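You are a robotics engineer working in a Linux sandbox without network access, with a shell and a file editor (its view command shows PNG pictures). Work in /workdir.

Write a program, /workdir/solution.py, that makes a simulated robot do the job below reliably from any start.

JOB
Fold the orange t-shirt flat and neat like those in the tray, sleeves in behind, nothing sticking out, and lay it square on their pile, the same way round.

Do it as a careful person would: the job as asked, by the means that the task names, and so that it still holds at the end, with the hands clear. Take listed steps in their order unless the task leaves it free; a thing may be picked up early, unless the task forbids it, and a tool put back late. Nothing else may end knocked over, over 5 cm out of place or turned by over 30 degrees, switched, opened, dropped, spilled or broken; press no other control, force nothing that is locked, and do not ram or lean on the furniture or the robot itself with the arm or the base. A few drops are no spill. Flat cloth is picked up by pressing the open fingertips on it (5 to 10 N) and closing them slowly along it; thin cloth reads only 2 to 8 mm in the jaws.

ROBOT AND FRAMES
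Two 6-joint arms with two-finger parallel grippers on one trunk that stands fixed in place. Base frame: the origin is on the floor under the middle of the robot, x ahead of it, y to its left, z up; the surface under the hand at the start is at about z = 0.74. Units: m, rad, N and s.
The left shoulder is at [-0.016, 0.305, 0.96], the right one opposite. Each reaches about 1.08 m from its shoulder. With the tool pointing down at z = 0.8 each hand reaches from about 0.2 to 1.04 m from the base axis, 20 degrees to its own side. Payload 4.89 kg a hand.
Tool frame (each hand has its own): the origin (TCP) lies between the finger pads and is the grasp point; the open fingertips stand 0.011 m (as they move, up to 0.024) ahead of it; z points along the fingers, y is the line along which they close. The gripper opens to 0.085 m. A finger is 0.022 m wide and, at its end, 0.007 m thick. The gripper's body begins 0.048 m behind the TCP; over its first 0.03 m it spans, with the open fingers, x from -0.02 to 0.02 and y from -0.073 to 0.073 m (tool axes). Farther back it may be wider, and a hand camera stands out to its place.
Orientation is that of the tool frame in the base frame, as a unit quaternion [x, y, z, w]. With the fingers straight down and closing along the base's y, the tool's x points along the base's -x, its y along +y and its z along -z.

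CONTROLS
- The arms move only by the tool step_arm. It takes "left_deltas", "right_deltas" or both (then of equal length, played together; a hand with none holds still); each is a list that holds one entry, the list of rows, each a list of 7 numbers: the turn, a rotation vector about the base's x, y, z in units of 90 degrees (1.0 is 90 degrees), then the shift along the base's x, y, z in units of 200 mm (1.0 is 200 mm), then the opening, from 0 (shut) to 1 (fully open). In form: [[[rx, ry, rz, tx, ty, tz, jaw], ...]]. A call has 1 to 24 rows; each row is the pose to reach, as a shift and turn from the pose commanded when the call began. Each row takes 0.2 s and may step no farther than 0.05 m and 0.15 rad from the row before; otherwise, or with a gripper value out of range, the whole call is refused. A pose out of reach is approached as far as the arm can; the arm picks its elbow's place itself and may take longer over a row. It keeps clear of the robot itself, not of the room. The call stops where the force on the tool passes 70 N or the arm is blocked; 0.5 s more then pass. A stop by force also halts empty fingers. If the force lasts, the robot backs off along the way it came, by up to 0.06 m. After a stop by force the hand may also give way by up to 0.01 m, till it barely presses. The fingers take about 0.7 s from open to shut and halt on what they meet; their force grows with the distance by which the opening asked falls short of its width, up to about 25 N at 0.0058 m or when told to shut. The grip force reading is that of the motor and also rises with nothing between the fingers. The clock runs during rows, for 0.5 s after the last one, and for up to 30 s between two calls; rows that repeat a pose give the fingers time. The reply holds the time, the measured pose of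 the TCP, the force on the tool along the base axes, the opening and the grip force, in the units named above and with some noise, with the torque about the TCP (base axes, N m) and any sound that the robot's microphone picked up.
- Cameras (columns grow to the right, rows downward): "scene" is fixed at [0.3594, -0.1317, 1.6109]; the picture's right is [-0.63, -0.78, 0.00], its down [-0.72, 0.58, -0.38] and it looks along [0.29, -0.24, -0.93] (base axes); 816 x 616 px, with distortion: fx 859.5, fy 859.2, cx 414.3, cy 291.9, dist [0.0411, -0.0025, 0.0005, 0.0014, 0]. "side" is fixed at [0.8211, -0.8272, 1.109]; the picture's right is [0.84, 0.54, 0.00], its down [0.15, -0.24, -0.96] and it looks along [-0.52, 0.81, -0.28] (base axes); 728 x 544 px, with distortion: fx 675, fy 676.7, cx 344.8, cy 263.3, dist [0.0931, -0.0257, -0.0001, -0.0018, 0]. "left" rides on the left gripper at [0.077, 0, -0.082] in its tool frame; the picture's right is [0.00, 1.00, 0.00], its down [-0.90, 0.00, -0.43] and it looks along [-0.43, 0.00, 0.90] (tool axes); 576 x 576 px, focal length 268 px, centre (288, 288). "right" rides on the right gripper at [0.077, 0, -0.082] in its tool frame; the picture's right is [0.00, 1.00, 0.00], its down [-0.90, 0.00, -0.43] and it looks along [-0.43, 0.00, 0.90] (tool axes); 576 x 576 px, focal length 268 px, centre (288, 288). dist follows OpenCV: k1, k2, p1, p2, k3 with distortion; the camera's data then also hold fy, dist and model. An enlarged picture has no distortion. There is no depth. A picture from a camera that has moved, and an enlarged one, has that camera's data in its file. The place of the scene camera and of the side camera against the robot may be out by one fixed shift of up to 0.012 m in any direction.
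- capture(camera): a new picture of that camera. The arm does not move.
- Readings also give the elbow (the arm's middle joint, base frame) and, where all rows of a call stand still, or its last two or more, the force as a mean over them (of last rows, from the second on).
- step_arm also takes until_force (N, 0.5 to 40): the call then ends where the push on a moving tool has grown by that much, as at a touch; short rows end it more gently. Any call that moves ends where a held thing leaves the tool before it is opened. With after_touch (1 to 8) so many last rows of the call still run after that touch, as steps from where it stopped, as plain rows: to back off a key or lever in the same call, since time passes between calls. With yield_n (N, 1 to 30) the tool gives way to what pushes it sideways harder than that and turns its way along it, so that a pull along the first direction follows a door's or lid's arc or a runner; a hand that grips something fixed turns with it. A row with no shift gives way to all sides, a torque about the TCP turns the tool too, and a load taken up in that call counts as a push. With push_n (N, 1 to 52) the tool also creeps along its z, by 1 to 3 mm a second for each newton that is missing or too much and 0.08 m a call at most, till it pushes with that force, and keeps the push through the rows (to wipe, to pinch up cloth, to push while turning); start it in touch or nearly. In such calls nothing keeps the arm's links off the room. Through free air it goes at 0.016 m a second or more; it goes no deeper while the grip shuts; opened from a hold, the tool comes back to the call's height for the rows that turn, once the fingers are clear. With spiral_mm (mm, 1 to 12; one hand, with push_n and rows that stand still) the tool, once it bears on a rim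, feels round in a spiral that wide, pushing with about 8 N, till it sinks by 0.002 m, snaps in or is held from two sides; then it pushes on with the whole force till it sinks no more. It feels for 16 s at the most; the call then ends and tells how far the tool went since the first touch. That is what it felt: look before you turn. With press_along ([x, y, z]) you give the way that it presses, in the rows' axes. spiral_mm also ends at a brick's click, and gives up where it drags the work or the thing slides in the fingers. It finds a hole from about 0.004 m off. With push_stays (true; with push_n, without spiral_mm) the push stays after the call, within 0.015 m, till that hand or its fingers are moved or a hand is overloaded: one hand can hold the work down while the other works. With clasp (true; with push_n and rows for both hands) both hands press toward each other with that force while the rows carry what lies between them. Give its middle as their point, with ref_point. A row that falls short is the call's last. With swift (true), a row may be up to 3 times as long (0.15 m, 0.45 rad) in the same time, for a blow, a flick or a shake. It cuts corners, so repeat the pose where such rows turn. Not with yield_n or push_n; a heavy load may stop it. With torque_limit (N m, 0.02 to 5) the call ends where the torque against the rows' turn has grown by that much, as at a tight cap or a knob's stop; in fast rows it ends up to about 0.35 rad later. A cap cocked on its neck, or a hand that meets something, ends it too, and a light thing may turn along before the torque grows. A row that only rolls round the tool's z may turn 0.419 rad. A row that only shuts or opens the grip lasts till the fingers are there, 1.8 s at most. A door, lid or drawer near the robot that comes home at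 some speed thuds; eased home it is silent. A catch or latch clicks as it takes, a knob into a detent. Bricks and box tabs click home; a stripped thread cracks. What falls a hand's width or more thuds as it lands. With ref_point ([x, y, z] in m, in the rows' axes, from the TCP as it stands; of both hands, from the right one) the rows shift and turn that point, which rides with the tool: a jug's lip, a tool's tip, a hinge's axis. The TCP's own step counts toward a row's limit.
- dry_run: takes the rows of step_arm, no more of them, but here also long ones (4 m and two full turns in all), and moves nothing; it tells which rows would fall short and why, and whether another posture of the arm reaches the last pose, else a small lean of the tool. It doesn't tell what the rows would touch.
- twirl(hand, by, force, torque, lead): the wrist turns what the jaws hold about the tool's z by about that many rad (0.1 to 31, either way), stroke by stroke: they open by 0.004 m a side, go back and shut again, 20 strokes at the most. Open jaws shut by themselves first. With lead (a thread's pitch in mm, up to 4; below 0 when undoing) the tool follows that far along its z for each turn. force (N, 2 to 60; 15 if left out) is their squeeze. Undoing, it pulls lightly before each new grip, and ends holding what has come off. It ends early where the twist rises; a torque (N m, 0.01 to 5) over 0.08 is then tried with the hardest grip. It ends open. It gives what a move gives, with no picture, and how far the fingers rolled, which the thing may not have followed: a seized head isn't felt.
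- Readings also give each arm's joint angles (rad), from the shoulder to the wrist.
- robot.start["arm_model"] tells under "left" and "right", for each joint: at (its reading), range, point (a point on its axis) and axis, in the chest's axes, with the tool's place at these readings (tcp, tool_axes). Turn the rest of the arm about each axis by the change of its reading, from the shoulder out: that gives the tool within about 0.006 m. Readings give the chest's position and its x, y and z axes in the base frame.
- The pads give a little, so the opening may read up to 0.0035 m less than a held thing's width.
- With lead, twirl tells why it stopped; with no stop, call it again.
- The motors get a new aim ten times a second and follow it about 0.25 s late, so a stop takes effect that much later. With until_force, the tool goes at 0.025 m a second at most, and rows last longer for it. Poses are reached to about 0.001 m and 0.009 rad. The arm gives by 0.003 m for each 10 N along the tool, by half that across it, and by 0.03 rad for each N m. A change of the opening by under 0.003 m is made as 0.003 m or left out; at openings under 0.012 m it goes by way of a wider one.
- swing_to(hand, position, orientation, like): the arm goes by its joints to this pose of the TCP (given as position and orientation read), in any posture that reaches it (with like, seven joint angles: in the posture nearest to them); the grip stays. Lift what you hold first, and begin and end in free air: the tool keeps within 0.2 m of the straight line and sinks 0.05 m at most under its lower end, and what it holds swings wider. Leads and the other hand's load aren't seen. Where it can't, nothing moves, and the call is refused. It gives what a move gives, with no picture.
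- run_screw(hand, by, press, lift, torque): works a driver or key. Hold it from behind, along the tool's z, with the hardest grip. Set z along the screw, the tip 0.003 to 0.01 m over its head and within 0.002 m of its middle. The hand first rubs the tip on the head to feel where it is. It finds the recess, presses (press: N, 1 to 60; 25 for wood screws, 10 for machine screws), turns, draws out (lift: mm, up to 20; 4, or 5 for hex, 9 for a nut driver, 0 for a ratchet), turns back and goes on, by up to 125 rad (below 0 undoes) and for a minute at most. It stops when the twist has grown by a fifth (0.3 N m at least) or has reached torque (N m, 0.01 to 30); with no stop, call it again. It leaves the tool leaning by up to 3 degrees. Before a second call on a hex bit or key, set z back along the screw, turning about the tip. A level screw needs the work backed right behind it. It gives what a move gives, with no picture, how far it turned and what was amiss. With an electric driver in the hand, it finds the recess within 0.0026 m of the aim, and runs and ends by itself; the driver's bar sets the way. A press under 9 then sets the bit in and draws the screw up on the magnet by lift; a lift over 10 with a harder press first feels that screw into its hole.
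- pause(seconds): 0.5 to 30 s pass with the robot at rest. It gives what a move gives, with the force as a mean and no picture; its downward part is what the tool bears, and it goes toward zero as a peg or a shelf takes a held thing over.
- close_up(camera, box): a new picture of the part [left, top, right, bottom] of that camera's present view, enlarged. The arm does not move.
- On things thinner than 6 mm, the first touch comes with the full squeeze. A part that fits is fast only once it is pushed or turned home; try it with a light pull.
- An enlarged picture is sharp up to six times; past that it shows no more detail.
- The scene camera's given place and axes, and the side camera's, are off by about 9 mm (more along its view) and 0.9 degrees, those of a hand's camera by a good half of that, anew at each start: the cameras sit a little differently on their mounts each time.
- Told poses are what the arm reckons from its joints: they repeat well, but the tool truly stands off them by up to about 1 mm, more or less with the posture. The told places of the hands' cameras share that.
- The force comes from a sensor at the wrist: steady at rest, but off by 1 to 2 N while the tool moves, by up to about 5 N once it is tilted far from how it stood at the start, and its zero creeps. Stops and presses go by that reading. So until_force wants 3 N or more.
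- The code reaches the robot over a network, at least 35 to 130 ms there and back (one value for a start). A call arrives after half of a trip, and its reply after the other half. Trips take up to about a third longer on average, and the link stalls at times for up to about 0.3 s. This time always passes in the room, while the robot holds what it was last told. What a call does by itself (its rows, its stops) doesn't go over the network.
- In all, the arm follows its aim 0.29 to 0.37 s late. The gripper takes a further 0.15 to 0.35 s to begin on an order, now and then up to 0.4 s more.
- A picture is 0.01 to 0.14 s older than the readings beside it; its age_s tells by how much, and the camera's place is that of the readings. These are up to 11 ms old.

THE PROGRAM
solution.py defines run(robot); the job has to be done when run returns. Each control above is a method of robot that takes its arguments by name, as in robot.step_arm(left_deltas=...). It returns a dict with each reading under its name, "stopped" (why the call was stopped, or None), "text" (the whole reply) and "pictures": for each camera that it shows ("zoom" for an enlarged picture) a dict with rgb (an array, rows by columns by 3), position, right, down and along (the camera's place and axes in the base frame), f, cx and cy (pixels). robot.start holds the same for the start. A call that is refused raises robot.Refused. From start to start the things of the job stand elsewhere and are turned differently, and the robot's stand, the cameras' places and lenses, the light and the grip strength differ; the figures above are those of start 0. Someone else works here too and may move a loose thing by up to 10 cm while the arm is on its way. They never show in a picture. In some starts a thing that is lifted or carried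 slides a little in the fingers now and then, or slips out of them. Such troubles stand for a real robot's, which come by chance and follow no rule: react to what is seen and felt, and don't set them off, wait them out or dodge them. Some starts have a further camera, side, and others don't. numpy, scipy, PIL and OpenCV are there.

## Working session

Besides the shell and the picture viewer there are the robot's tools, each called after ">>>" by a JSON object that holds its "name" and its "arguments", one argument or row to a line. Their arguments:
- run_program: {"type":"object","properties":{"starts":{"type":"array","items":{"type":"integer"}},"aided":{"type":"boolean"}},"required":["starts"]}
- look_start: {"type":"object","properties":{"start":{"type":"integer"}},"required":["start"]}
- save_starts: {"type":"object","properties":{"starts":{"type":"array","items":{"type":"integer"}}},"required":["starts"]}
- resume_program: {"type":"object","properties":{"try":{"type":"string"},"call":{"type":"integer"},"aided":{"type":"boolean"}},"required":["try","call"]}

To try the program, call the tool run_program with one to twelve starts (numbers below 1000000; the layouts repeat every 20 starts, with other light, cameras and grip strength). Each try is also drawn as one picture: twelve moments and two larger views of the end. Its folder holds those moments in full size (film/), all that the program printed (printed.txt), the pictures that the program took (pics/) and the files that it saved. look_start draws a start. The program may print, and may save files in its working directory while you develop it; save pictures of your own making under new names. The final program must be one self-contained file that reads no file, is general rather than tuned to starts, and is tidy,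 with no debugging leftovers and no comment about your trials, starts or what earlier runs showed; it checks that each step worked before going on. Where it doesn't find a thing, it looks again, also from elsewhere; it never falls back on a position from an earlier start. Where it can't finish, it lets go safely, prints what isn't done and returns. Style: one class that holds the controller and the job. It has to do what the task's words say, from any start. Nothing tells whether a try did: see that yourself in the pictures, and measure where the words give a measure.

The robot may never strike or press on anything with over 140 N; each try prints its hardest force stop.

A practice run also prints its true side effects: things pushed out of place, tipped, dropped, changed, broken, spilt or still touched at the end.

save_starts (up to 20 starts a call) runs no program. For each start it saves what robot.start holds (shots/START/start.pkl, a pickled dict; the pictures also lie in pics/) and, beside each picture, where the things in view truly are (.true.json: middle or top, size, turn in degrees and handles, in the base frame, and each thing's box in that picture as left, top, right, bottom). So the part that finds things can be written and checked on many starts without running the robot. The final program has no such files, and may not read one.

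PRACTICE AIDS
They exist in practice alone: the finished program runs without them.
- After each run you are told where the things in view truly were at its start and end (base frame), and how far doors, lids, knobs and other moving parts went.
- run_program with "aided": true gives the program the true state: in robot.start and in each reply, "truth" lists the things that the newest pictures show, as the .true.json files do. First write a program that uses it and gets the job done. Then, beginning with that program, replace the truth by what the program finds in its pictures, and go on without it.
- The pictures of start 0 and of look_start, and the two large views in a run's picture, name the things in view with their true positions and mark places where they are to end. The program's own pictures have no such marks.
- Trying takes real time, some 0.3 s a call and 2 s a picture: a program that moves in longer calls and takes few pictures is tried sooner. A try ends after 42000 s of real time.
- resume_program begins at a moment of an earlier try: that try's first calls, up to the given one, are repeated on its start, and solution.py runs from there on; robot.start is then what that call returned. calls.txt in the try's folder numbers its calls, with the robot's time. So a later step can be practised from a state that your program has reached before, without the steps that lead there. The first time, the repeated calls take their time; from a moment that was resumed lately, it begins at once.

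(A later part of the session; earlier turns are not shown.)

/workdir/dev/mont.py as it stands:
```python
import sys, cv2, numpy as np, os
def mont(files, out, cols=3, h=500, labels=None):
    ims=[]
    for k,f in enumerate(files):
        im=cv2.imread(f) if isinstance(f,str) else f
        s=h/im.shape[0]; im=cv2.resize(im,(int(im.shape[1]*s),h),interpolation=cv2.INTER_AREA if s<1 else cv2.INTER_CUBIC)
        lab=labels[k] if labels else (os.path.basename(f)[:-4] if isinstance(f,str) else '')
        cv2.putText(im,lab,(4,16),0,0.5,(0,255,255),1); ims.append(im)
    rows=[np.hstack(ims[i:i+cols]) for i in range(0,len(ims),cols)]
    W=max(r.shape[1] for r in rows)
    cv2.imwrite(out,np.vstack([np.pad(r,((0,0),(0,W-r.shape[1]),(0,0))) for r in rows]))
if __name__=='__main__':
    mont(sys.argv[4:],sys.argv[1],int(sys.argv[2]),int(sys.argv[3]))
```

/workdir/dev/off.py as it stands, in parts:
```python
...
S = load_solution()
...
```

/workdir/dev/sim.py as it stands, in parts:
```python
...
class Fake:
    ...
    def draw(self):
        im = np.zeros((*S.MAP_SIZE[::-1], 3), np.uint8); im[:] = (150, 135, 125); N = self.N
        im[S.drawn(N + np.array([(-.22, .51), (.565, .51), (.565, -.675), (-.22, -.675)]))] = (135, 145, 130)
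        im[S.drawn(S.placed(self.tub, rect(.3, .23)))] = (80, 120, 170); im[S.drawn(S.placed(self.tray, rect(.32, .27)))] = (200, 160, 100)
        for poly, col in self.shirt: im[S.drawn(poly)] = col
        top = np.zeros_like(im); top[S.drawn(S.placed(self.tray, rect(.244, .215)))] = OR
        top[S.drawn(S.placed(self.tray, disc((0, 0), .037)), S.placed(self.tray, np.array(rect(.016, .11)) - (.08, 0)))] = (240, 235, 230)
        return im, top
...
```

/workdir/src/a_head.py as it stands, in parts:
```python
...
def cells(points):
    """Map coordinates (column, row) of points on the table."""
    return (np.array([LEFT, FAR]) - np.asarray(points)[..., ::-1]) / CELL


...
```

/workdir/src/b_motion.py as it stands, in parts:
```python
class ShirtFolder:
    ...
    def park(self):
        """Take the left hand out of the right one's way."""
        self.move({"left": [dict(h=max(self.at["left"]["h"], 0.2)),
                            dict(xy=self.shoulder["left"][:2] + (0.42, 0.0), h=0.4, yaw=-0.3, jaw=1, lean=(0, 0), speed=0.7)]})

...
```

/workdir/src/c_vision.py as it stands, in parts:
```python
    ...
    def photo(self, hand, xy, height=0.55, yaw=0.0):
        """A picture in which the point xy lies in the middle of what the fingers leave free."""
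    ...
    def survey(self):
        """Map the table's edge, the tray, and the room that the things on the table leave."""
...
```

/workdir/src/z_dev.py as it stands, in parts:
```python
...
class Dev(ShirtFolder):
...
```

View /workdir/view/a.png

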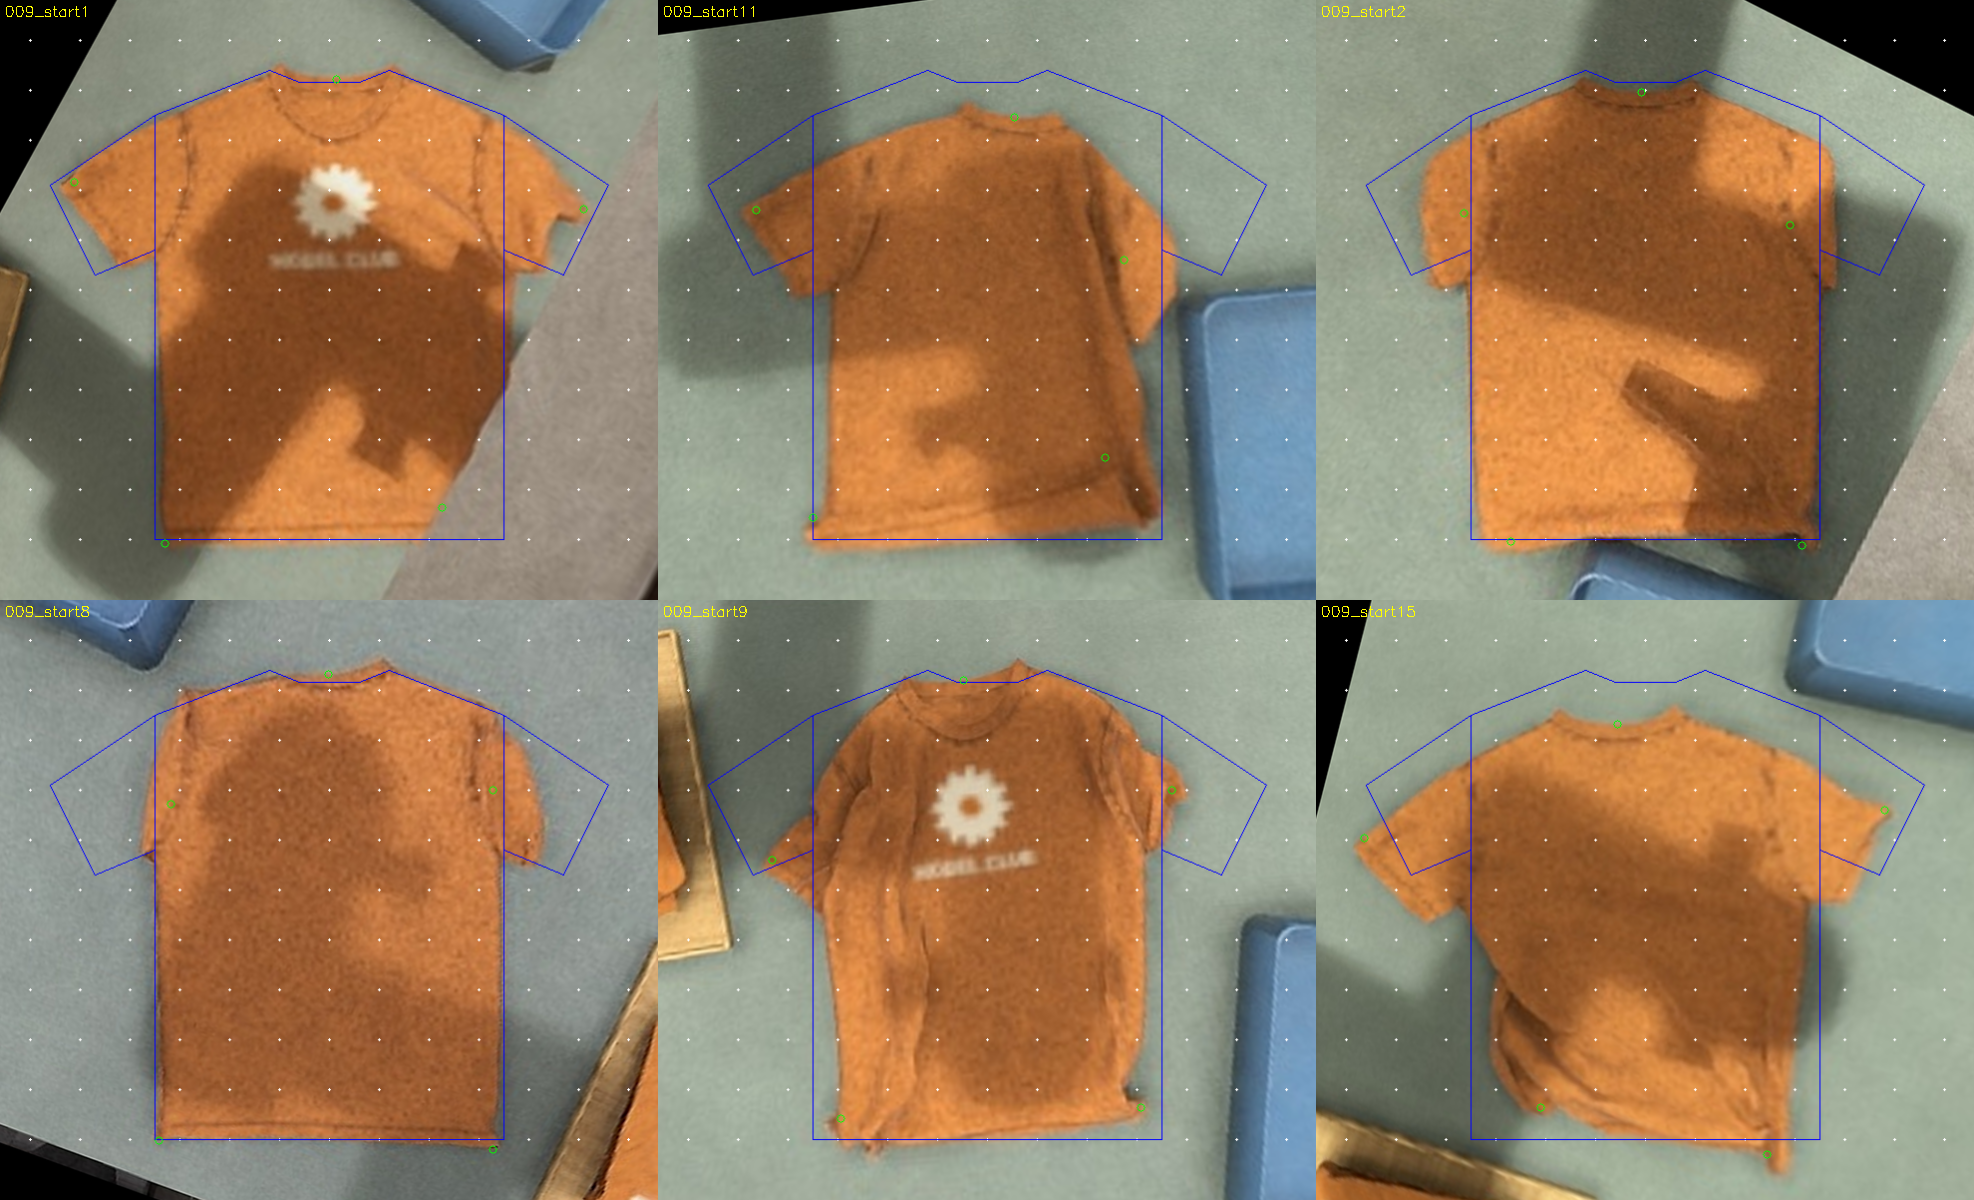

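```bash
cd /workdir; cat dev/sim.py | head -80; for s in 2 8 11 9; do grep -E "did |JUDGE" runs/009_start$s/log.txt | cut -c16-100; echo; done
```

```text
"""Kinematic stand-in with a drawn table and a scripted shirt; exercises code paths, planners and row limits."""
import pickle, json, glob, numpy as np, sys, importlib.util, os, cv2, time
from scipy.spatial.transform import Rotation as Rot
spec = importlib.util.spec_from_file_location('s', '/workdir/solution.py'); S = importlib.util.module_from_spec(spec); spec.loader.exec_module(S)
def layout(k):
    T = {}
    for f in glob.glob(f'/workdir/shots/{k}/pics/*.true.json'):
        for t in json.load(open(f))['things']: T.setdefault(t['name'], t)
    for f in glob.glob(f'/workdir/runs/006_start{k}/0*.pkl'):
        for t in pickle.load(open(f, 'rb')).get('truth', []): T.setdefault(t['name'], t)
    c = np.array(T['orange t-shirt']['centre']); N = np.round((c[:2] - [0.045, 0.005]) / 0.05) * 0.05 + [0.045, 0.005]
    g = lambda n, d: np.array([*T[n]['centre'][:2], np.radians(T[n]['yaw'] + 90)]) if n in T else np.array([*(N + d), 0.1])
    return N, g('wash tub', (0.29, 0.31)), g('shirt tray', (-0.02, -0.38))
def rect(a, b): return [(a / 2, b / 2), (a / 2, -b / 2), (-a / 2, -b / 2), (-a / 2, b / 2)]
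def disc(c, r): return np.array(c) + r * S.heading(np.arange(0, 6.28, 0.3))
OR = (215, 120, 55)
class Fake:
    class Refused(Exception): pass
    def __init__(self, k):
        self.start = pickle.load(open(f'/workdir/shots/{k}/start.pkl', 'rb')); self.s = dict(self.start)
        self.N, self.tub, self.tray = layout(k); self.shirt = [(disc(self.N, 0.1), OR)]; self.worst = {}
    def draw(self):
        im = np.zeros((*S.MAP_SIZE[::-1], 3), np.uint8); im[:] = (150, 135, 125); N = self.N
        im[S.drawn(N + np.array([(-.22, .51), (.565, .51), (.565, -.675), (-.22, -.675)]))] = (135, 145, 130)
        im[S.drawn(S.placed(self.tub, rect(.3, .23)))] = (80, 120, 170); im[S.drawn(S.placed(self.tray, rect(.32, .27)))] = (200, 160, 100)
        for poly, col in self.shirt: im[S.drawn(poly)] = col
        top = np.zeros_like(im); top[S.drawn(S.placed(self.tray, rect(.244, .215)))] = OR
        top[S.drawn(S.placed(self.tray, disc((0, 0), .037)), S.placed(self.tray, np.array(rect(.016, .11)) - (.08, 0)))] = (240, 235, 230)
        return im, top
    def step_arm(self, left_deltas=None, right_deltas=None, swift=False, **kw):
        k = 3 if swift else 1; self.s['stopped'] = None
        for h, d in (('left', left_deltas), ('right', right_deltas)):
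            if d is None: continue
            json.dumps(d); rows = np.array(d[0]); assert 1 <= len(rows) <= 24 and 0 <= rows[:, 6].min() and rows[:, 6].max() <= 1
            p = np.vstack([[0, 0, 0], rows[:, 3:6] * 0.2]); R = Rot.from_rotvec(np.vstack([[0, 0, 0], rows[:, :3] * np.pi / 2]))
            assert np.linalg.norm(np.diff(p, axis=0), axis=1).max() <= 0.05 * k, ('step', h, np.linalg.norm(np.diff(p, axis=0), axis=1))
            assert (R[1:] * R[:-1].inv()).magnitude().max() <= 0.15 * k, ('turn', h, (R[1:] * R[:-1].inv()).magnitude())
            pos = np.array(self.s[h + '_position']) + p[-1]
            if 'until_force' in kw and pos[2] < 0.764: pos[2] = 0.764; self.s['stopped'] = 'touch'
            elif 'until_force' in kw: pos = pos - 0.6 * p[-1]; self.s['stopped'] = 'touch'
            for q, r in zip(np.array(self.s[h + '_position']) + p[1:], R[1:] * Rot.from_quat(self.s[h + '_orientation'])):
                b = np.array([0.06, 0.42 if h == 'left' else -0.42, 0.96]); w = q - 0.242 * r.apply([0, 0, 1]); D = np.linalg.norm((w - b)[:2])
                pan = np.arctan2(*(w - b)[1::-1]) - S.INWARD[h] * np.arcsin(min(1, .134 / D)); et = np.array([-np.sin(pan), np.cos(pan), 0])
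                l = np.cross(et, r.apply([0, 0, 1])); l /= np.linalg.norm(l); span = np.linalg.norm(w + .1 * l - S.INWARD[h] * .134 * et - b)
                q6 = abs(np.arctan2(np.cross(l, r.apply([1, 0, 0])) @ r.apply([0, 0, 1]), l @ r.apply([1, 0, 0])))
                for key, v in (('far', span - .815), ('near', .13 - span), ('inner', .15 - D), ('q6', q6 - 3.0)):
                    if v > 0 and v > self.worst.get((key, h, self.dev.stage), 0): self.worst[key, h, self.dev.stage] = round(float(v), 3)
            self.s[h + '_position'] = list(pos); self.s[h + '_orientation'] = list((R[-1] * Rot.from_quat(self.s[h + '_orientation'])).as_quat())
            self.s[h + '_width'] = max(rows[-1, 6] * 0.085, 0.003); n = len(rows)
        gap = self.dev.clearance(self.dev.at)
        if gap < 0.02: self.worst['gap', self.dev.stage] = round(float(gap), 3)
        self.s['time'] += 0.2 * n + 0.8
        d = self.dev
        if d.stage == 'by_tips' and 'push_n' not in kw:
            for h in S.HANDS:
                if h + '_deltas' in dict(left_deltas=left_deltas, right_deltas=right_deltas) and (left_deltas if h == 'left' else right_deltas) and d.at[h]['jaw'] == 0 and abs(d.at[h]['h'] - .1) < 1e-6:
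                    self.shirt = [(d.at[h]['xy'] + np.array([(0, 0), (.07, .3), (0, .43), (-.07, .25)]) * (1, S.INWARD[h]), OR)]
        return dict(self.s)
    def capture(self, camera):
        if camera not in S.HANDS: return dict(pictures={camera: self.start['pictures'][camera]})
        R = Rot.from_quat(self.s[camera + '_orientation']); e = np.array(self.s[camera + '_position']) + R.apply([0.077, 0, -0.082])
        p = dict(position=e, right=R.apply([0, 1, 0]), down=R.apply([-.903, 0, -.4295]), along=R.apply([-.4295, 0, .903]), f=267.6, cx=288., cy=288.)
        out = None
        for im, z in zip(self.draw(), (0.742, 0.786)):
            H = np.array([[p['f'], 0, 287.5], [0, p['f'], 287.5], [0, 0, 1]]) @ np.array([p['right'], p['down'], p['along']]) @ [[0, -S.CELL, S.FAR - e[0]], [-S.CELL, 0, S.LEFT - e[1]], [0, 0, z - e[2]]]
            w = cv2.warpPerspective(im, H, (576, 576)); out = w if out is None else np.where(w[..., :1] > 100, w, out)
        return dict(pictures={camera: dict(p, rgb=out)})
    def pause(self, seconds): return dict(self.s)
def tee(frame, up):
    out = [(S.placed(frame, S.mirrored(S.BODY)), OR)] + [(S.placed(frame, np.multiply(S.SLEEVE, (1, s))), OR) for s in (1, -1)]
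    return out + ([(S.placed(frame, disc((.35, 0), .037)), (240, 235, 230))] if up else [])
def script(fake, rng):
    D = S.Dev; D.save = False
    class T(D):
        def lay(self, outward, plan, drop, span=None, speed=0.3, **k):
            before = {h: self.at[h]['xy'] for h in S.HANDS}
            out = D.lay(self, outward, plan, drop, span, speed, **k); _, end, drag = plan[:3]; f = np.array([*end, drag])
            if self.stage == 'by_tips': fake.shirt = [(S.placed(f, [(0, .25), (0, -.25), (-.08, -.2), (-.24, 0), (-.1, .2)]), OR)]
            else:
                if self.stage == 'by_corner': kind, fake.up = rng.choice(['hem', 'hem', 'side', 'edis']), rng.random() < .5
JUDGE frame [ 0.268 -0.381  0.   ] spread 0.186 sleeves 0.00 up 0 area 0.0297
JUDGE frame [ 0.544 -0.376  1.921] spread 0.651 sleeves 0.00 up 0 area 0.1044
JUDGE frame [0.514 0.087 4.882] spread 0.802 sleeves 0.22 up 0 area 0.1383
did hem
JUDGE frame [ 0.779 -0.108  3.945] spread 0.785 sleeves 0.00 up 0 area 0.1254
did hem
JUDGE frame [ 0.825 -0.136  3.836] spread 0.786 sleeves 0.00 up 0 area 0.1252
did hem
JUDGE frame [ 0.83  -0.046  3.856] spread 0.794 sleeves 0.00 up 0 area 0.1268
did hem
JUDGE frame [ 0.808 -0.073  3.635] spread 0.960 sleeves 0.16 up 0 area 0.1620

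JUDGE frame [ 0.279 -0.31   0.   ] spread 0.186 sleeves 0.00 up 0 area 0.0297
JUDGE frame [0.233 0.03  5.561] spread 0.505 sleeves 0.00 up 1 area 0.0803
JUDGE frame [ 0.772 -0.188  3.643] spread 0.711 sleeves 0.02 up 0 area 0.1167
did hem
JUDGE frame [ 0.413 -0.315  0.532] spread 0.870 sleeves 0.00 up 0 area 0.1433
did hem
JUDGE frame [ 0.358 -0.291  0.353] spread 0.936 sleeves 0.36 up 0 area 0.1619
did shoulders
JUDGE frame [ 0.376 -0.372  0.351] spread 0.983 sleeves 0.03 up 0 area 0.1631

JUDGE frame [ 0.318 -0.327  0.   ] spread 0.183 sleeves 0.00 up 0 area 0.0292
JUDGE frame [0.432 0.027 5.026] spread 0.693 sleeves 0.00 up 0 area 0.1163
JUDGE frame [ 0.48  -0.534  1.287] spread 0.854 sleeves 0.28 up 1 area 0.1485
did hem
JUDGE frame [ 0.927 -0.31   3.062] spread 0.845 sleeves 0.15 up 0 area 0.1410
JUDGE frame [ 0.934 -0.312  3.05 ] spread 0.838 sleeves 0.13 up 0 area 0.1410
JUDGE frame [ 0.938 -0.31   3.081] spread 0.839 sleeves 0.21 up 0 area 0.1410
did hem
JUDGE frame [ 0.944 -0.334  2.968] spread 0.869 sleeves 0.11 up 0 area 0.1458
did hem
JUDGE frame [ 0.957 -0.305  2.974] spread 0.884 sleeves 0.09 up 0 area 0.1488

JUDGE frame [ 0.329 -0.362  0.   ] spread 0.190 sleeves 0.00 up 0 area 0.0303
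JUDGE frame [ 0.285 -0.369  1.076] spread 0.374 sleeves 0.00 up 0 area 0.0605
JUDGE frame [ 0.888 -0.377  3.157] spread 0.896 sleeves 0.11 up 1 area 0.1475
did shoulders
JUDGE frame [ 0.397 -0.438  0.215] spread 0.864 sleeves 0.12 up 0 area 0.1431
did hem
JUDGE frame [ 0.361 -0.392  0.188] spread 0.964 sleeves 0.14 up 0 area 0.1634
JUDGE frame [ 0.361 -0.392  0.185] spread 0.964 sleeves 0.15 up 0 area 0.1637
JUDGE frame [ 0.364 -0.394  0.172] spread 0.973 sleeves 0.15 up 0 area 0.1643
JUDGE frame [ 0.361 -0.391  6.423] spread 0.973 sleeves 0.13 up 0 area 0.1651
```

```bash
cd /workdir; cat > dev/lay.py <<'EOF'
import glob, json, numpy as np, cv2
def layout(k):
    T={}
    for f in glob.glob('/workdir/shots/%d/pics/*.true.json'%k):
        d=json.load(open(f)); d=d if isinstance(d,list) else d.get('things',d)
        for t in d: T[t['name']]=t
    return T
if __name__=='__main__':
    print(layout(0))
EOF
python3 dev/lay.py
```

```text
{'orange t-shirt': {'name': 'orange t-shirt', 'centre': [0.561, -0.43, 0.775], 'corners': [[0.669, -0.498, 0.744], [0.589, -0.33, 0.746], [0.464, -0.364, 0.75], [0.523, -0.515, 0.75]], 'top_z': 0.868, 'own_corners': [[0.642, -0.435, 0.742], [0.566, -0.453, 0.741], [0.544, -0.332, 0.741], [0.622, -0.503, 0.743]], 'lies_open': 0.17, 'neck': [0.47, -0.377, 0.741], 'box': [0, 153, 122, 295]}, 'wash tub': {'name': 'wash tub', 'centre': [0.868, -0.115, 0.782], 'size': [0.23, 0.3, 0.085], 'yaw': -90.0, 'tilt': 0, 'foot_top_z': [0.74, 0.825], 'box': [188, 313, 335, 464]}}
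```

```bash
cd /workdir; cat > dev/t3.py <<'EOF'
import sys; sys.argv=sys.argv[:1]
from off import *
import sim
ims=[];labs=[]
for k in range(20):
    F=sim.Fake(k); im,top=F.draw(); im=np.where(top[...,:1]>100,top,im)[...,::-1].copy()
    for c,r,col in (((.06,.42),.93,(0,255,0)),((.06,.42),1.03,(0,120,0)),((.06,-.42),.93,(0,0,255)),((.06,-.42),.33,(0,0,255))):
        cv2.circle(im,tuple(S.cells(c).astype(int).tolist()),int(r/S.CELL),col,2)
    ims.append(im[50:600,60:780]); labs.append('%d N %.2f %.2f'%(k,*F.N))
    print(k,np.round(F.N,3),np.round(F.tub[:2]-F.N,2),round(np.degrees(F.tub[2])),np.round(F.tray[:2]-F.N,2),round(np.degrees(F.tray[2])))
mont(ims,'/workdir/view/a.png',5,290,labs)
EOF
tail -15 dev/sim.py | cut -c1-200; cd dev; python3 t3.py
```

```text
                              'side': np.array([*S.placed(f, (-.16, .2)), drag - np.pi / 2]), 'edis': np.array([*S.placed(f, (-.16, -.2)), drag + np.pi / 2])}[kind]
                fake.shirt = tee(fake.frame, fake.up); fake.story.append('%s%s%.0f(%.2f)' % (kind, '^' if fake.up else '_', np.degrees(S.wrap(drag)), plan[0]))
            return out
        def show(self, xy, tag):
            if tag == 'half': fake.shirt = [(S.placed(fake.frame, np.array(rect(.24, .21)) + (.12, 0)), OR), (S.placed(fake.frame, disc((.12, 0), .037)), (240, 235, 230))]
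            return D.show(self, xy, tag)
        def __init__(self, robot): fake.dev = self; D.__init__(self, robot)
    return T
if __name__ == '__main__':
    D0 = S.Dev
    for k in map(int, sys.argv[1:]):
        os.makedirs(f'/tmp/f_start{k}', exist_ok=True); os.chdir(f'/tmp/f_start{k}'); t = time.time()
        f = Fake(k % 20); f.story = []; S.Dev = D0; S.Dev = script(f, np.random.default_rng(k)); S.run(f)
        tr = [l.split('TROUBLE')[1].strip() for l in open('log.txt') if 'TROUBLE' in l]
        print(k, 't %.0f cpu %.0f' % (f.s['time'], time.time() - t), f.dev.stage, *f.story, f.worst, tr, flush=True)
0 [ 0.545 -0.445] [0.32 0.33] 0 [-0.02 -0.42] 12
1 [ 0.445 -0.345] [0.3  0.34] -16 [-0.01 -0.35] 14
2 [ 0.495 -0.395] [0.37 0.36] 8 [-0.01 -0.38] 13
3 [ 0.545 -0.445] [0.28 0.3 ] 3 [-0.03 -0.48] 0
4 [ 0.595 -0.295] [0.34 0.34] -9 [-0.03 -0.41] 5
5 [ 0.495 -0.395] [0.27 0.28] -20 [-0.04 -0.47] 3
6 [ 0.445 -0.445] [0.32 0.38] -1 [-0.02 -0.4 ] 13
7 [ 0.645 -0.345] [0.29 0.31] 6 [ 0.01 -0.42] -12
8 [ 0.545 -0.295] [0.32 0.31] -5 [-0.04 -0.44] -5
9 [ 0.595 -0.345] [0.25 0.31] -8 [-0.07 -0.44] 5
10 [ 0.645 -0.445] [0.3  0.37] -4 [ 0.01 -0.36] 4
11 [ 0.545 -0.345] [0.3  0.36] -2 [ 0.01 -0.44] 8
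12 [ 0.545 -0.345] [0.29 0.31] 6 [-0.02 -0.43] -14
13 [ 0.595 -0.345] [0.29 0.31] 6 [-0.02 -0.38] 6
14 [ 0.545 -0.295] [0.32 0.34] 8 [-0.02 -0.38] 6
15 [ 0.595 -0.345] [0.29 0.31] 6 [-0.06 -0.48] -4
16 [ 0.645 -0.395] [0.29 0.31] 6 [-0.07 -0.47] 3
17 [ 0.545 -0.395] [0.32 0.37] 1 [ 0.02 -0.39] 1
18 [ 0.595 -0.395] [0.3  0.28] 19 [-0.06 -0.39] -7
19 [ 0.595 -0.395] [0.29 0.3 ] -9 [-0.02 -0.38] 6
```

View /workdir/view/a.png

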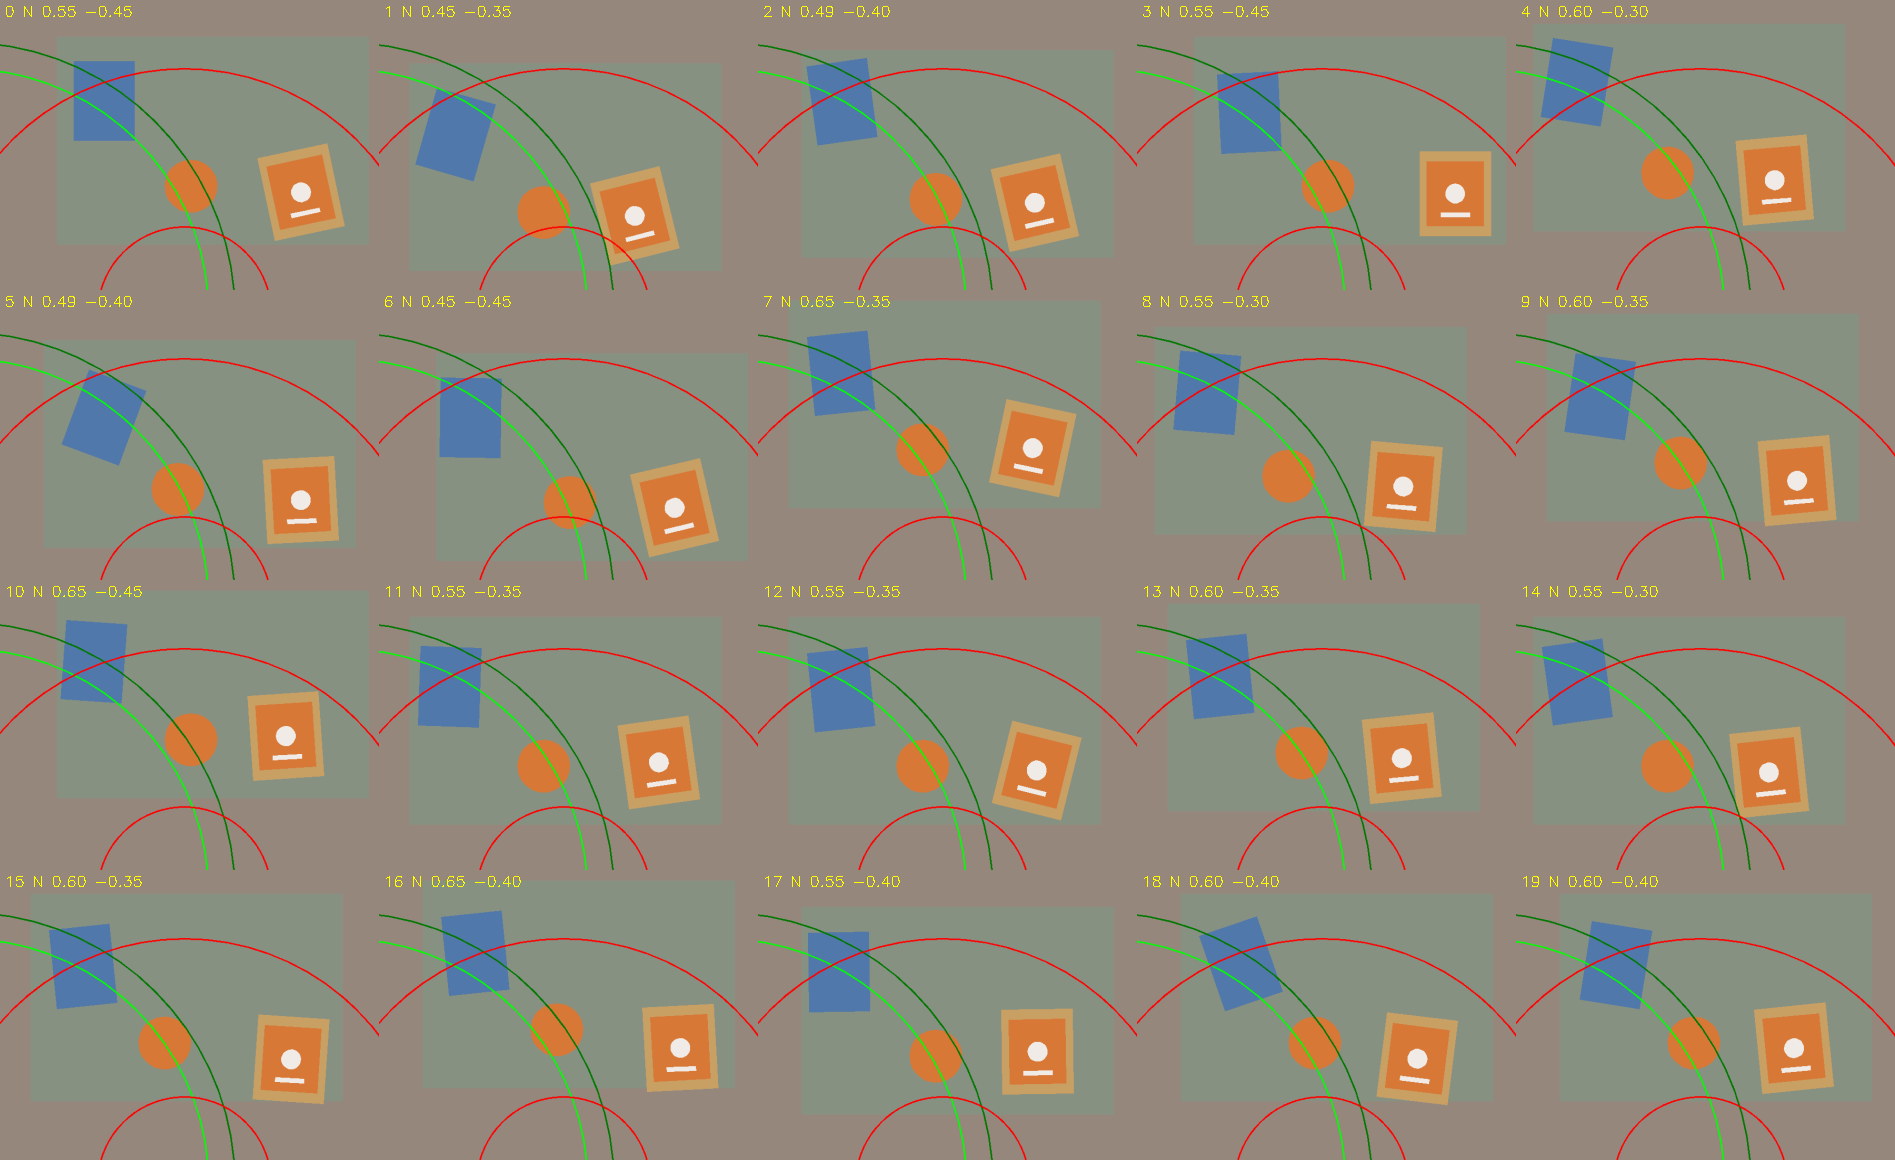

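```bash
cd /workdir; cat dev/mk.sh; cp -r src src_009; cat src/a_head.py src/b_motion.py src/c_vision.py src/d_spread.py src/e_fold.py src/z_dev.py > solution.py; cat >> solution.py <<'EOF'

def run(robot):
    d = Dev(robot)
    d.park(); d.survey()
    for s in ((0.1, 0.35), (0.0, -0.4)): d.photo("right", d.middle + s, 0.45)
    d.photo("left", d.middle + (0.0, 0.4), 0.5) if False else None
    with open("meta.pkl", "wb") as f: pickle.dump(dict(meta=d.meta, tint=d.tint), f)
EOF
```

```text
cd /workdir/src && cat a_head.py b_motion.py c_vision.py d_spread.py e_fold.py z_dev.py > ../solution.py
```

>>> {"name": "run_program", "arguments": {
  "starts": [100,101,102,103,104,105,106,107,108,109],
  "aided": true
}}

```text
start 100: the program ran to its end; ended at 15 s after 13 calls; force stops 0; side effects: none; picture: runs/010_start100/film.png
truly, at the start (base frame, m): orange t-shirt middle [0.561, -0.43, 0.775], its own corners (two of the hem, then the upper outer ends) [[0.642, -0.435, 0.742], [0.566, -0.453, 0.741], [0.544, -0.332, 0.741], [0.622, -0.503, 0.743]], the middle of its top edge [0.47, -0.377, 0.741], 17% lying open; wash tub middle [0.868, -0.115, 0.782], turned -90.0 degrees
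truly, at the end (base frame, m): orange t-shirt middle [0.561, -0.43, 0.775], its own corners (two of the hem, then the upper outer ends) [[0.642, -0.435, 0.742], [0.566, -0.453, 0.741], [0.544, -0.332, 0.741], [0.622, -0.503, 0.743]], the middle of its top edge [0.47, -0.377, 0.741], 17% lying open

start 101: the program ran to its end; ended at 15 s after 13 calls; force stops 0; side effects: none; picture: runs/010_start101/film.png
truly, at the start (base frame, m): orange t-shirt middle [0.461, -0.33, 0.775], its own corners (two of the hem, then the upper outer ends) [[0.542, -0.335, 0.742], [0.466, -0.353, 0.741], [0.444, -0.232, 0.741], [0.522, -0.403, 0.743]], the middle of its top edge [0.37, -0.277, 0.741], 17% lying open; folded club shirt middle [0.432, -0.684, 0.776], turned -75.0 degrees; folded club shirt middle [0.434, -0.686, 0.755], turned -77.0 degrees; shirt tray middle [0.432, -0.691, 0.747], turned -76.0 degrees; wash tub middle [0.741, -0.009, 0.782], turned -106.0 degrees
truly, at the end (base frame, m): orange t-shirt middle [0.461, -0.33, 0.775], its own corners (two of the hem, then the upper outer ends) [[0.542, -0.335, 0.742], [0.466, -0.353, 0.741], [0.444, -0.232, 0.741], [0.522, -0.403, 0.743]], the middle of its top edge [0.37, -0.277, 0.741], 17% lying open

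start 102: the program ran to its end; ended at 14 s after 13 calls; force stops 0; side effects: none; picture: runs/010_start102/film.png
truly, at the start (base frame, m): orange t-shirt middle [0.511, -0.38, 0.775], its own corners (two of the hem, then the upper outer ends) [[0.592, -0.385, 0.742], [0.516, -0.403, 0.741], [0.494, -0.282, 0.741], [0.572, -0.453, 0.743]], the middle of its top edge [0.42, -0.327, 0.741], 17% lying open; folded club shirt middle [0.481, -0.764, 0.776], turned -75.0 degrees; folded club shirt middle [0.483, -0.766, 0.755], turned -78.0 degrees; shirt tray middle [0.482, -0.771, 0.747], turned -77.0 degrees; wash tub middle [0.865, -0.038, 0.782], turned -82.0 degrees
truly, at the end (base frame, m): orange t-shirt middle [0.511, -0.38, 0.775], its own corners (two of the hem, then the upper outer ends) [[0.592, -0.385, 0.742], [0.516, -0.403, 0.741], [0.494, -0.282, 0.741], [0.572, -0.453, 0.743]], the middle of its top edge [0.42, -0.327, 0.741], 17% lying open

start 103: the program ran to its end; ended at 14 s after 13 calls; force stops 0; side effects: none; picture: runs/010_start103/film.png
truly, at the start (base frame, m): orange t-shirt middle [0.529, -0.46, 0.775], its own corners (two of the hem, then the upper outer ends) [[0.448, -0.456, 0.742], [0.524, -0.437, 0.741], [0.545, -0.558, 0.741], [0.468, -0.387, 0.743]], the middle of its top edge [0.62, -0.513, 0.741], 17% lying open; wash tub middle [0.824, -0.146, 0.782], turned -87.0 degrees
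truly, at the end (base frame, m): orange t-shirt middle [0.529, -0.46, 0.775], its own corners (two of the hem, then the upper outer ends) [[0.448, -0.456, 0.742], [0.524, -0.437, 0.741], [0.545, -0.558, 0.741], [0.468, -0.387, 0.743]], the middle of its top edge [0.62, -0.513, 0.741], 17% lying open

start 104: the program ran to its end; ended at 15 s after 13 calls; force stops 0; side effects: none; picture: runs/010_start104/film.png
truly, at the start (base frame, m): orange t-shirt middle [0.611, -0.28, 0.775], its own corners (two of the hem, then the upper outer ends) [[0.692, -0.285, 0.742], [0.616, -0.303, 0.741], [0.594, -0.182, 0.741], [0.672, -0.353, 0.743]], the middle of its top edge [0.52, -0.227, 0.741], 17% lying open; folded club shirt middle [0.568, -0.695, 0.776], turned -84.0 degrees; folded club shirt middle [0.57, -0.7, 0.755], turned -87.0 degrees; shirt tray middle [0.568, -0.702, 0.747], turned -85.0 degrees
truly, at the end (base frame, m): orange t-shirt middle [0.611, -0.28, 0.775], its own corners (two of the hem, then the upper outer ends) [[0.692, -0.285, 0.742], [0.616, -0.303, 0.741], [0.594, -0.182, 0.741], [0.672, -0.353, 0.743]], the middle of its top edge [0.52, -0.227, 0.741], 17% lying open

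start 105: the program ran to its end; ended at 15 s after 13 calls; force stops 0; side effects: none; picture: runs/010_start105/film.png
truly, at the start (base frame, m): orange t-shirt middle [0.479, -0.41, 0.775], its own corners (two of the hem, then the upper outer ends) [[0.398, -0.406, 0.742], [0.474, -0.387, 0.741], [0.495, -0.508, 0.741], [0.418, -0.337, 0.743]], the middle of its top edge [0.57, -0.463, 0.741], 17% lying open; wash tub middle [0.767, -0.114, 0.782], turned -110.0 degrees; folded club shirt middle [0.455, -0.855, 0.776], turned -86.0 degrees; folded club shirt middle [0.456, -0.861, 0.755], turned -88.0 degrees
truly, at the end (base frame, m): orange t-shirt middle [0.479, -0.41, 0.775], its own corners (two of the hem, then the upper outer ends) [[0.398, -0.406, 0.742], [0.474, -0.387, 0.741], [0.495, -0.508, 0.741], [0.418, -0.337, 0.743]], the middle of its top edge [0.57, -0.463, 0.741], 17% lying open

start 106: the program ran to its end; ended at 15 s after 13 calls; force stops 0; side effects: none; picture: runs/010_start106/film.png
truly, at the start (base frame, m): orange t-shirt middle [0.461, -0.43, 0.775], its own corners (two of the hem, then the upper outer ends) [[0.542, -0.435, 0.742], [0.466, -0.453, 0.741], [0.444, -0.332, 0.741], [0.522, -0.503, 0.743]], the middle of its top edge [0.37, -0.377, 0.741], 17% lying open; wash tub middle [0.767, -0.067, 0.782], turned -91.0 degrees; folded club shirt middle [0.424, -0.835, 0.776], turned -76.0 degrees; folded club shirt middle [0.427, -0.837, 0.755], turned -78.0 degrees; shirt tray middle [0.425, -0.842, 0.747], turned -77.0 degrees
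truly, at the end (base frame, m): orange t-shirt middle [0.461, -0.43, 0.775], its own corners (two of the hem, then the upper outer ends) [[0.542, -0.435, 0.742], [0.466, -0.453, 0.741], [0.444, -0.332, 0.741], [0.522, -0.503, 0.743]], the middle of its top edge [0.37, -0.377, 0.741], 17% lying open

start 107: the program ran to its end; ended at 15 s after 13 calls; force stops 0; side effects: none; picture: runs/010_start107/film.png
truly, at the start (base frame, m): orange t-shirt middle [0.661, -0.33, 0.775], its own corners (two of the hem, then the upper outer ends) [[0.742, -0.335, 0.742], [0.666, -0.353, 0.741], [0.644, -0.232, 0.741], [0.722, -0.403, 0.743]], the middle of its top edge [0.57, -0.277, 0.741], 17% lying open; folded club shirt middle [0.654, -0.756, 0.776], turned -101.0 degrees
truly, at the end (base frame, m): orange t-shirt middle [0.661, -0.33, 0.775], its own corners (two of the hem, then the upper outer ends) [[0.742, -0.335, 0.742], [0.666, -0.353, 0.741], [0.644, -0.232, 0.741], [0.722, -0.403, 0.743]], the middle of its top edge [0.57, -0.277, 0.741], 17% lying open; folded club shirt middle [0.654, -0.756, 0.776], turned -101.0 degrees

start 108: the program ran to its end; ended at 15 s after 13 calls; force stops 0; side effects: none; picture: runs/010_start108/film.png
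truly, at the start (base frame, m): orange t-shirt middle [0.529, -0.31, 0.775], its own corners (two of the hem, then the upper outer ends) [[0.448, -0.306, 0.742], [0.524, -0.287, 0.741], [0.546, -0.408, 0.741], [0.468, -0.237, 0.743]], the middle of its top edge [0.62, -0.363, 0.741], 17% lying open; folded club shirt middle [0.507, -0.724, 0.776], turned -93.0 degrees; folded club shirt middle [0.505, -0.736, 0.755], turned -96.0 degrees; shirt tray middle [0.506, -0.731, 0.747], turned -95.0 degrees
truly, at the end (base frame, m): orange t-shirt middle [0.529, -0.31, 0.775], its own corners (two of the hem, then the upper outer ends) [[0.448, -0.306, 0.742], [0.524, -0.287, 0.741], [0.546, -0.408, 0.741], [0.468, -0.237, 0.743]], the middle of its top edge [0.62, -0.363, 0.741], 17% lying open; folded club shirt middle [0.507, -0.724, 0.776], turned -93.0 degrees

start 109: the program ran to its end; ended at 14 s after 13 calls; force stops 0; side effects: none; picture: runs/010_start109/film.png
truly, at the start (base frame, m): orange t-shirt middle [0.579, -0.36, 0.775], its own corners (two of the hem, then the upper outer ends) [[0.498, -0.355, 0.742], [0.574, -0.337, 0.741], [0.596, -0.458, 0.741], [0.518, -0.287, 0.743]], the middle of its top edge [0.67, -0.413, 0.741], 17% lying open; folded club shirt middle [0.529, -0.78, 0.776], turned -83.0 degrees; folded club shirt middle [0.531, -0.783, 0.755], turned -86.0 degrees; wash tub middle [0.846, -0.039, 0.782], turned -98.0 degrees; shirt tray middle [0.529, -0.787, 0.747], turned -85.0 degrees
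truly, at the end (base frame, m): orange t-shirt middle [0.579, -0.36, 0.775], its own corners (two of the hem, then the upper outer ends) [[0.498, -0.355, 0.742], [0.574, -0.337, 0.741], [0.596, -0.458, 0.741], [0.518, -0.287, 0.743]], the middle of its top edge [0.67, -0.413, 0.741], 17% lying open
```

>>> {"name": "run_program", "arguments": {
  "starts": [110,111,112,113,114,115,116,117,118,119],
  "aided": true
}}

```text
start 110: the program ran to its end; ended at 15 s after 13 calls; force stops 0; side effects: none; picture: runs/011_start110/film.png
truly, at the start (base frame, m): orange t-shirt middle [0.661, -0.43, 0.775], its own corners (two of the hem, then the upper outer ends) [[0.742, -0.435, 0.742], [0.666, -0.453, 0.741], [0.644, -0.332, 0.741], [0.722, -0.503, 0.743]], the middle of its top edge [0.57, -0.377, 0.741], 17% lying open; folded club shirt middle [0.66, -0.798, 0.776], turned -85.0 degrees; folded club shirt middle [0.662, -0.802, 0.755], turned -87.0 degrees; shirt tray middle [0.659, -0.805, 0.747], turned -86.0 degrees
truly, at the end (base frame, m): orange t-shirt middle [0.661, -0.43, 0.775], its own corners (two of the hem, then the upper outer ends) [[0.742, -0.435, 0.742], [0.666, -0.453, 0.741], [0.644, -0.332, 0.741], [0.722, -0.503, 0.743]], the middle of its top edge [0.57, -0.377, 0.741], 17% lying open; folded club shirt middle [0.66, -0.798, 0.776], turned -85.0 degrees

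start 111: the program ran to its end; ended at 15 s after 13 calls; force stops 0; side effects: none; picture: runs/011_start111/film.png
truly, at the start (base frame, m): orange t-shirt middle [0.561, -0.33, 0.775], its own corners (two of the hem, then the upper outer ends) [[0.642, -0.335, 0.742], [0.566, -0.353, 0.741], [0.544, -0.232, 0.741], [0.622, -0.403, 0.743]], the middle of its top edge [0.47, -0.277, 0.741], 17% lying open; folded club shirt middle [0.559, -0.775, 0.776], turned -80.0 degrees; folded club shirt middle [0.562, -0.776, 0.755], turned -83.0 degrees; shirt tray middle [0.559, -0.782, 0.747], turned -82.0 degrees; wash tub middle [0.846, 0.012, 0.782], turned -92.0 degrees
truly, at the end (base frame, m): orange t-shirt middle [0.561, -0.33, 0.775], its own corners (two of the hem, then the upper outer ends) [[0.642, -0.335, 0.742], [0.566, -0.353, 0.741], [0.544, -0.232, 0.741], [0.622, -0.403, 0.743]], the middle of its top edge [0.47, -0.277, 0.741], 17% lying open

start 112: the program ran to its end; ended at 14 s after 13 calls; force stops 0; side effects: none; picture: runs/011_start112/film.png
truly, at the start (base frame, m): orange t-shirt middle [0.561, -0.33, 0.775], its own corners (two of the hem, then the upper outer ends) [[0.642, -0.335, 0.742], [0.566, -0.353, 0.741], [0.544, -0.232, 0.741], [0.622, -0.403, 0.743]], the middle of its top edge [0.47, -0.277, 0.741], 17% lying open; folded club shirt middle [0.532, -0.772, 0.776], turned -103.0 degrees; folded club shirt middle [0.528, -0.783, 0.755], turned -106.0 degrees; shirt tray middle [0.529, -0.778, 0.747], turned -104.0 degrees
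truly, at the end (base frame, m): orange t-shirt middle [0.561, -0.33, 0.775], its own corners (two of the hem, then the upper outer ends) [[0.642, -0.335, 0.742], [0.566, -0.353, 0.741], [0.544, -0.232, 0.741], [0.622, -0.403, 0.743]], the middle of its top edge [0.47, -0.277, 0.741], 17% lying open; folded club shirt middle [0.532, -0.772, 0.776], turned -103.0 degrees

start 113: the program ran to its end; ended at 15 s after 13 calls; force stops 0; side effects: none; picture: runs/011_start113/film.png
truly, at the start (base frame, m): orange t-shirt middle [0.579, -0.36, 0.775], its own corners (two of the hem, then the upper outer ends) [[0.498, -0.356, 0.742], [0.574, -0.337, 0.741], [0.595, -0.458, 0.741], [0.518, -0.287, 0.743]], the middle of its top edge [0.67, -0.413, 0.741], 17% lying open; wash tub middle [0.852, -0.021, 0.782], turned -92.0 degrees; folded club shirt middle [0.561, -0.823, 0.776], turned -106.0 degrees; folded club shirt middle [0.556, -0.833, 0.755], turned -108.0 degrees
truly, at the end (base frame, m): orange t-shirt middle [0.579, -0.36, 0.775], its own corners (two of the hem, then the upper outer ends) [[0.498, -0.356, 0.742], [0.574, -0.337, 0.741], [0.595, -0.458, 0.741], [0.518, -0.287, 0.743]], the middle of its top edge [0.67, -0.413, 0.741], 17% lying open

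start 114: the program ran to its end; ended at 14 s after 13 calls; force stops 0; side effects: none; picture: runs/011_start114/film.png
truly, at the start (base frame, m): orange t-shirt middle [0.561, -0.28, 0.775], its own corners (two of the hem, then the upper outer ends) [[0.642, -0.285, 0.742], [0.566, -0.303, 0.741], [0.544, -0.182, 0.741], [0.622, -0.353, 0.743]], the middle of its top edge [0.47, -0.227, 0.741], 17% lying open; folded club shirt middle [0.521, -0.673, 0.776], turned -82.0 degrees; folded club shirt middle [0.524, -0.676, 0.755], turned -85.0 degrees; shirt tray middle [0.521, -0.68, 0.747], turned -84.0 degrees; wash tub middle [0.864, 0.048, 0.782], turned -82.0 degrees
truly, at the end (base frame, m): orange t-shirt middle [0.561, -0.28, 0.775], its own corners (two of the hem, then the upper outer ends) [[0.642, -0.285, 0.742], [0.566, -0.303, 0.741], [0.544, -0.182, 0.741], [0.622, -0.353, 0.743]], the middle of its top edge [0.47, -0.227, 0.741], 17% lying open

start 115: the program ran to its end; ended at 17 s after 13 calls; force stops 0; side effects: none; picture: runs/011_start115/film.png
truly, at the start (base frame, m): orange t-shirt middle [0.579, -0.36, 0.775], its own corners (two of the hem, then the upper outer ends) [[0.498, -0.355, 0.742], [0.574, -0.337, 0.741], [0.596, -0.458, 0.741], [0.518, -0.287, 0.743]], the middle of its top edge [0.67, -0.413, 0.741], 17% lying open
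truly, at the end (base frame, m): orange t-shirt middle [0.579, -0.36, 0.775], its own corners (two of the hem, then the upper outer ends) [[0.498, -0.355, 0.742], [0.574, -0.337, 0.741], [0.596, -0.458, 0.741], [0.518, -0.287, 0.743]], the middle of its top edge [0.67, -0.413, 0.741], 17% lying open

start 116: the program ran to its end; ended at 15 s after 13 calls; force stops 0; side effects: none; picture: runs/011_start116/film.png
truly, at the start (base frame, m): orange t-shirt middle [0.629, -0.41, 0.775], its own corners (two of the hem, then the upper outer ends) [[0.548, -0.406, 0.742], [0.624, -0.387, 0.741], [0.645, -0.508, 0.741], [0.568, -0.337, 0.743]], the middle of its top edge [0.72, -0.463, 0.741], 17% lying open
truly, at the end (base frame, m): orange t-shirt middle [0.629, -0.41, 0.775], its own corners (two of the hem, then the upper outer ends) [[0.548, -0.406, 0.742], [0.624, -0.387, 0.741], [0.645, -0.508, 0.741], [0.568, -0.337, 0.743]], the middle of its top edge [0.72, -0.463, 0.741], 17% lying open

start 117: the program ran to its end; ended at 14 s after 13 calls; force stops 0; side effects: none; picture: runs/011_start117/film.png
truly, at the start (base frame, m): orange t-shirt middle [0.561, -0.38, 0.775], its own corners (two of the hem, then the upper outer ends) [[0.642, -0.385, 0.742], [0.566, -0.403, 0.741], [0.544, -0.282, 0.741], [0.622, -0.453, 0.743]], the middle of its top edge [0.47, -0.327, 0.741], 17% lying open; folded club shirt middle [0.563, -0.774, 0.776], turned -88.0 degrees; folded club shirt middle [0.561, -0.781, 0.755], turned -90.0 degrees; shirt tray middle [0.562, -0.781, 0.747], turned -89.0 degrees
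truly, at the end (base frame, m): orange t-shirt middle [0.561, -0.38, 0.775], its own corners (two of the hem, then the upper outer ends) [[0.642, -0.385, 0.742], [0.566, -0.403, 0.741], [0.544, -0.282, 0.741], [0.622, -0.453, 0.743]], the middle of its top edge [0.47, -0.327, 0.741], 17% lying open; folded club shirt middle [0.563, -0.774, 0.776], turned -88.0 degrees

start 118: the program ran to its end; ended at 16 s after 13 calls; force stops 0; side effects: none; picture: runs/011_start118/film.png
truly, at the start (base frame, m): orange t-shirt middle [0.579, -0.41, 0.775], its own corners (two of the hem, then the upper outer ends) [[0.498, -0.406, 0.742], [0.574, -0.387, 0.741], [0.595, -0.508, 0.741], [0.518, -0.337, 0.743]], the middle of its top edge [0.67, -0.463, 0.741], 17% lying open; folded club shirt middle [0.536, -0.777, 0.776], turned -96.0 degrees; folded club shirt middle [0.533, -0.791, 0.755], turned -99.0 degrees; shirt tray middle [0.535, -0.784, 0.747], turned -97.0 degrees
truly, at the end (base frame, m): orange t-shirt middle [0.579, -0.41, 0.775], its own corners (two of the hem, then the upper outer ends) [[0.498, -0.406, 0.742], [0.574, -0.387, 0.741], [0.595, -0.508, 0.741], [0.518, -0.337, 0.743]], the middle of its top edge [0.67, -0.463, 0.741], 17% lying open

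start 119: the program ran to its end; ended at 15 s after 13 calls; force stops 0; side effects: none; picture: runs/011_start119/film.png
truly, at the start (base frame, m): orange t-shirt middle [0.579, -0.41, 0.775], its own corners (two of the hem, then the upper outer ends) [[0.498, -0.406, 0.742], [0.574, -0.387, 0.741], [0.595, -0.508, 0.741], [0.518, -0.337, 0.743]], the middle of its top edge [0.67, -0.463, 0.741], 17% lying open
truly, at the end (base frame, m): orange t-shirt middle [0.579, -0.41, 0.775], its own corners (two of the hem, then the upper outer ends) [[0.498, -0.406, 0.742], [0.574, -0.387, 0.741], [0.595, -0.508, 0.741], [0.518, -0.337, 0.743]], the middle of its top edge [0.67, -0.463, 0.741], 17% lying open; folded club shirt middle [0.571, -0.869, 0.776], turned -95.0 degrees
```

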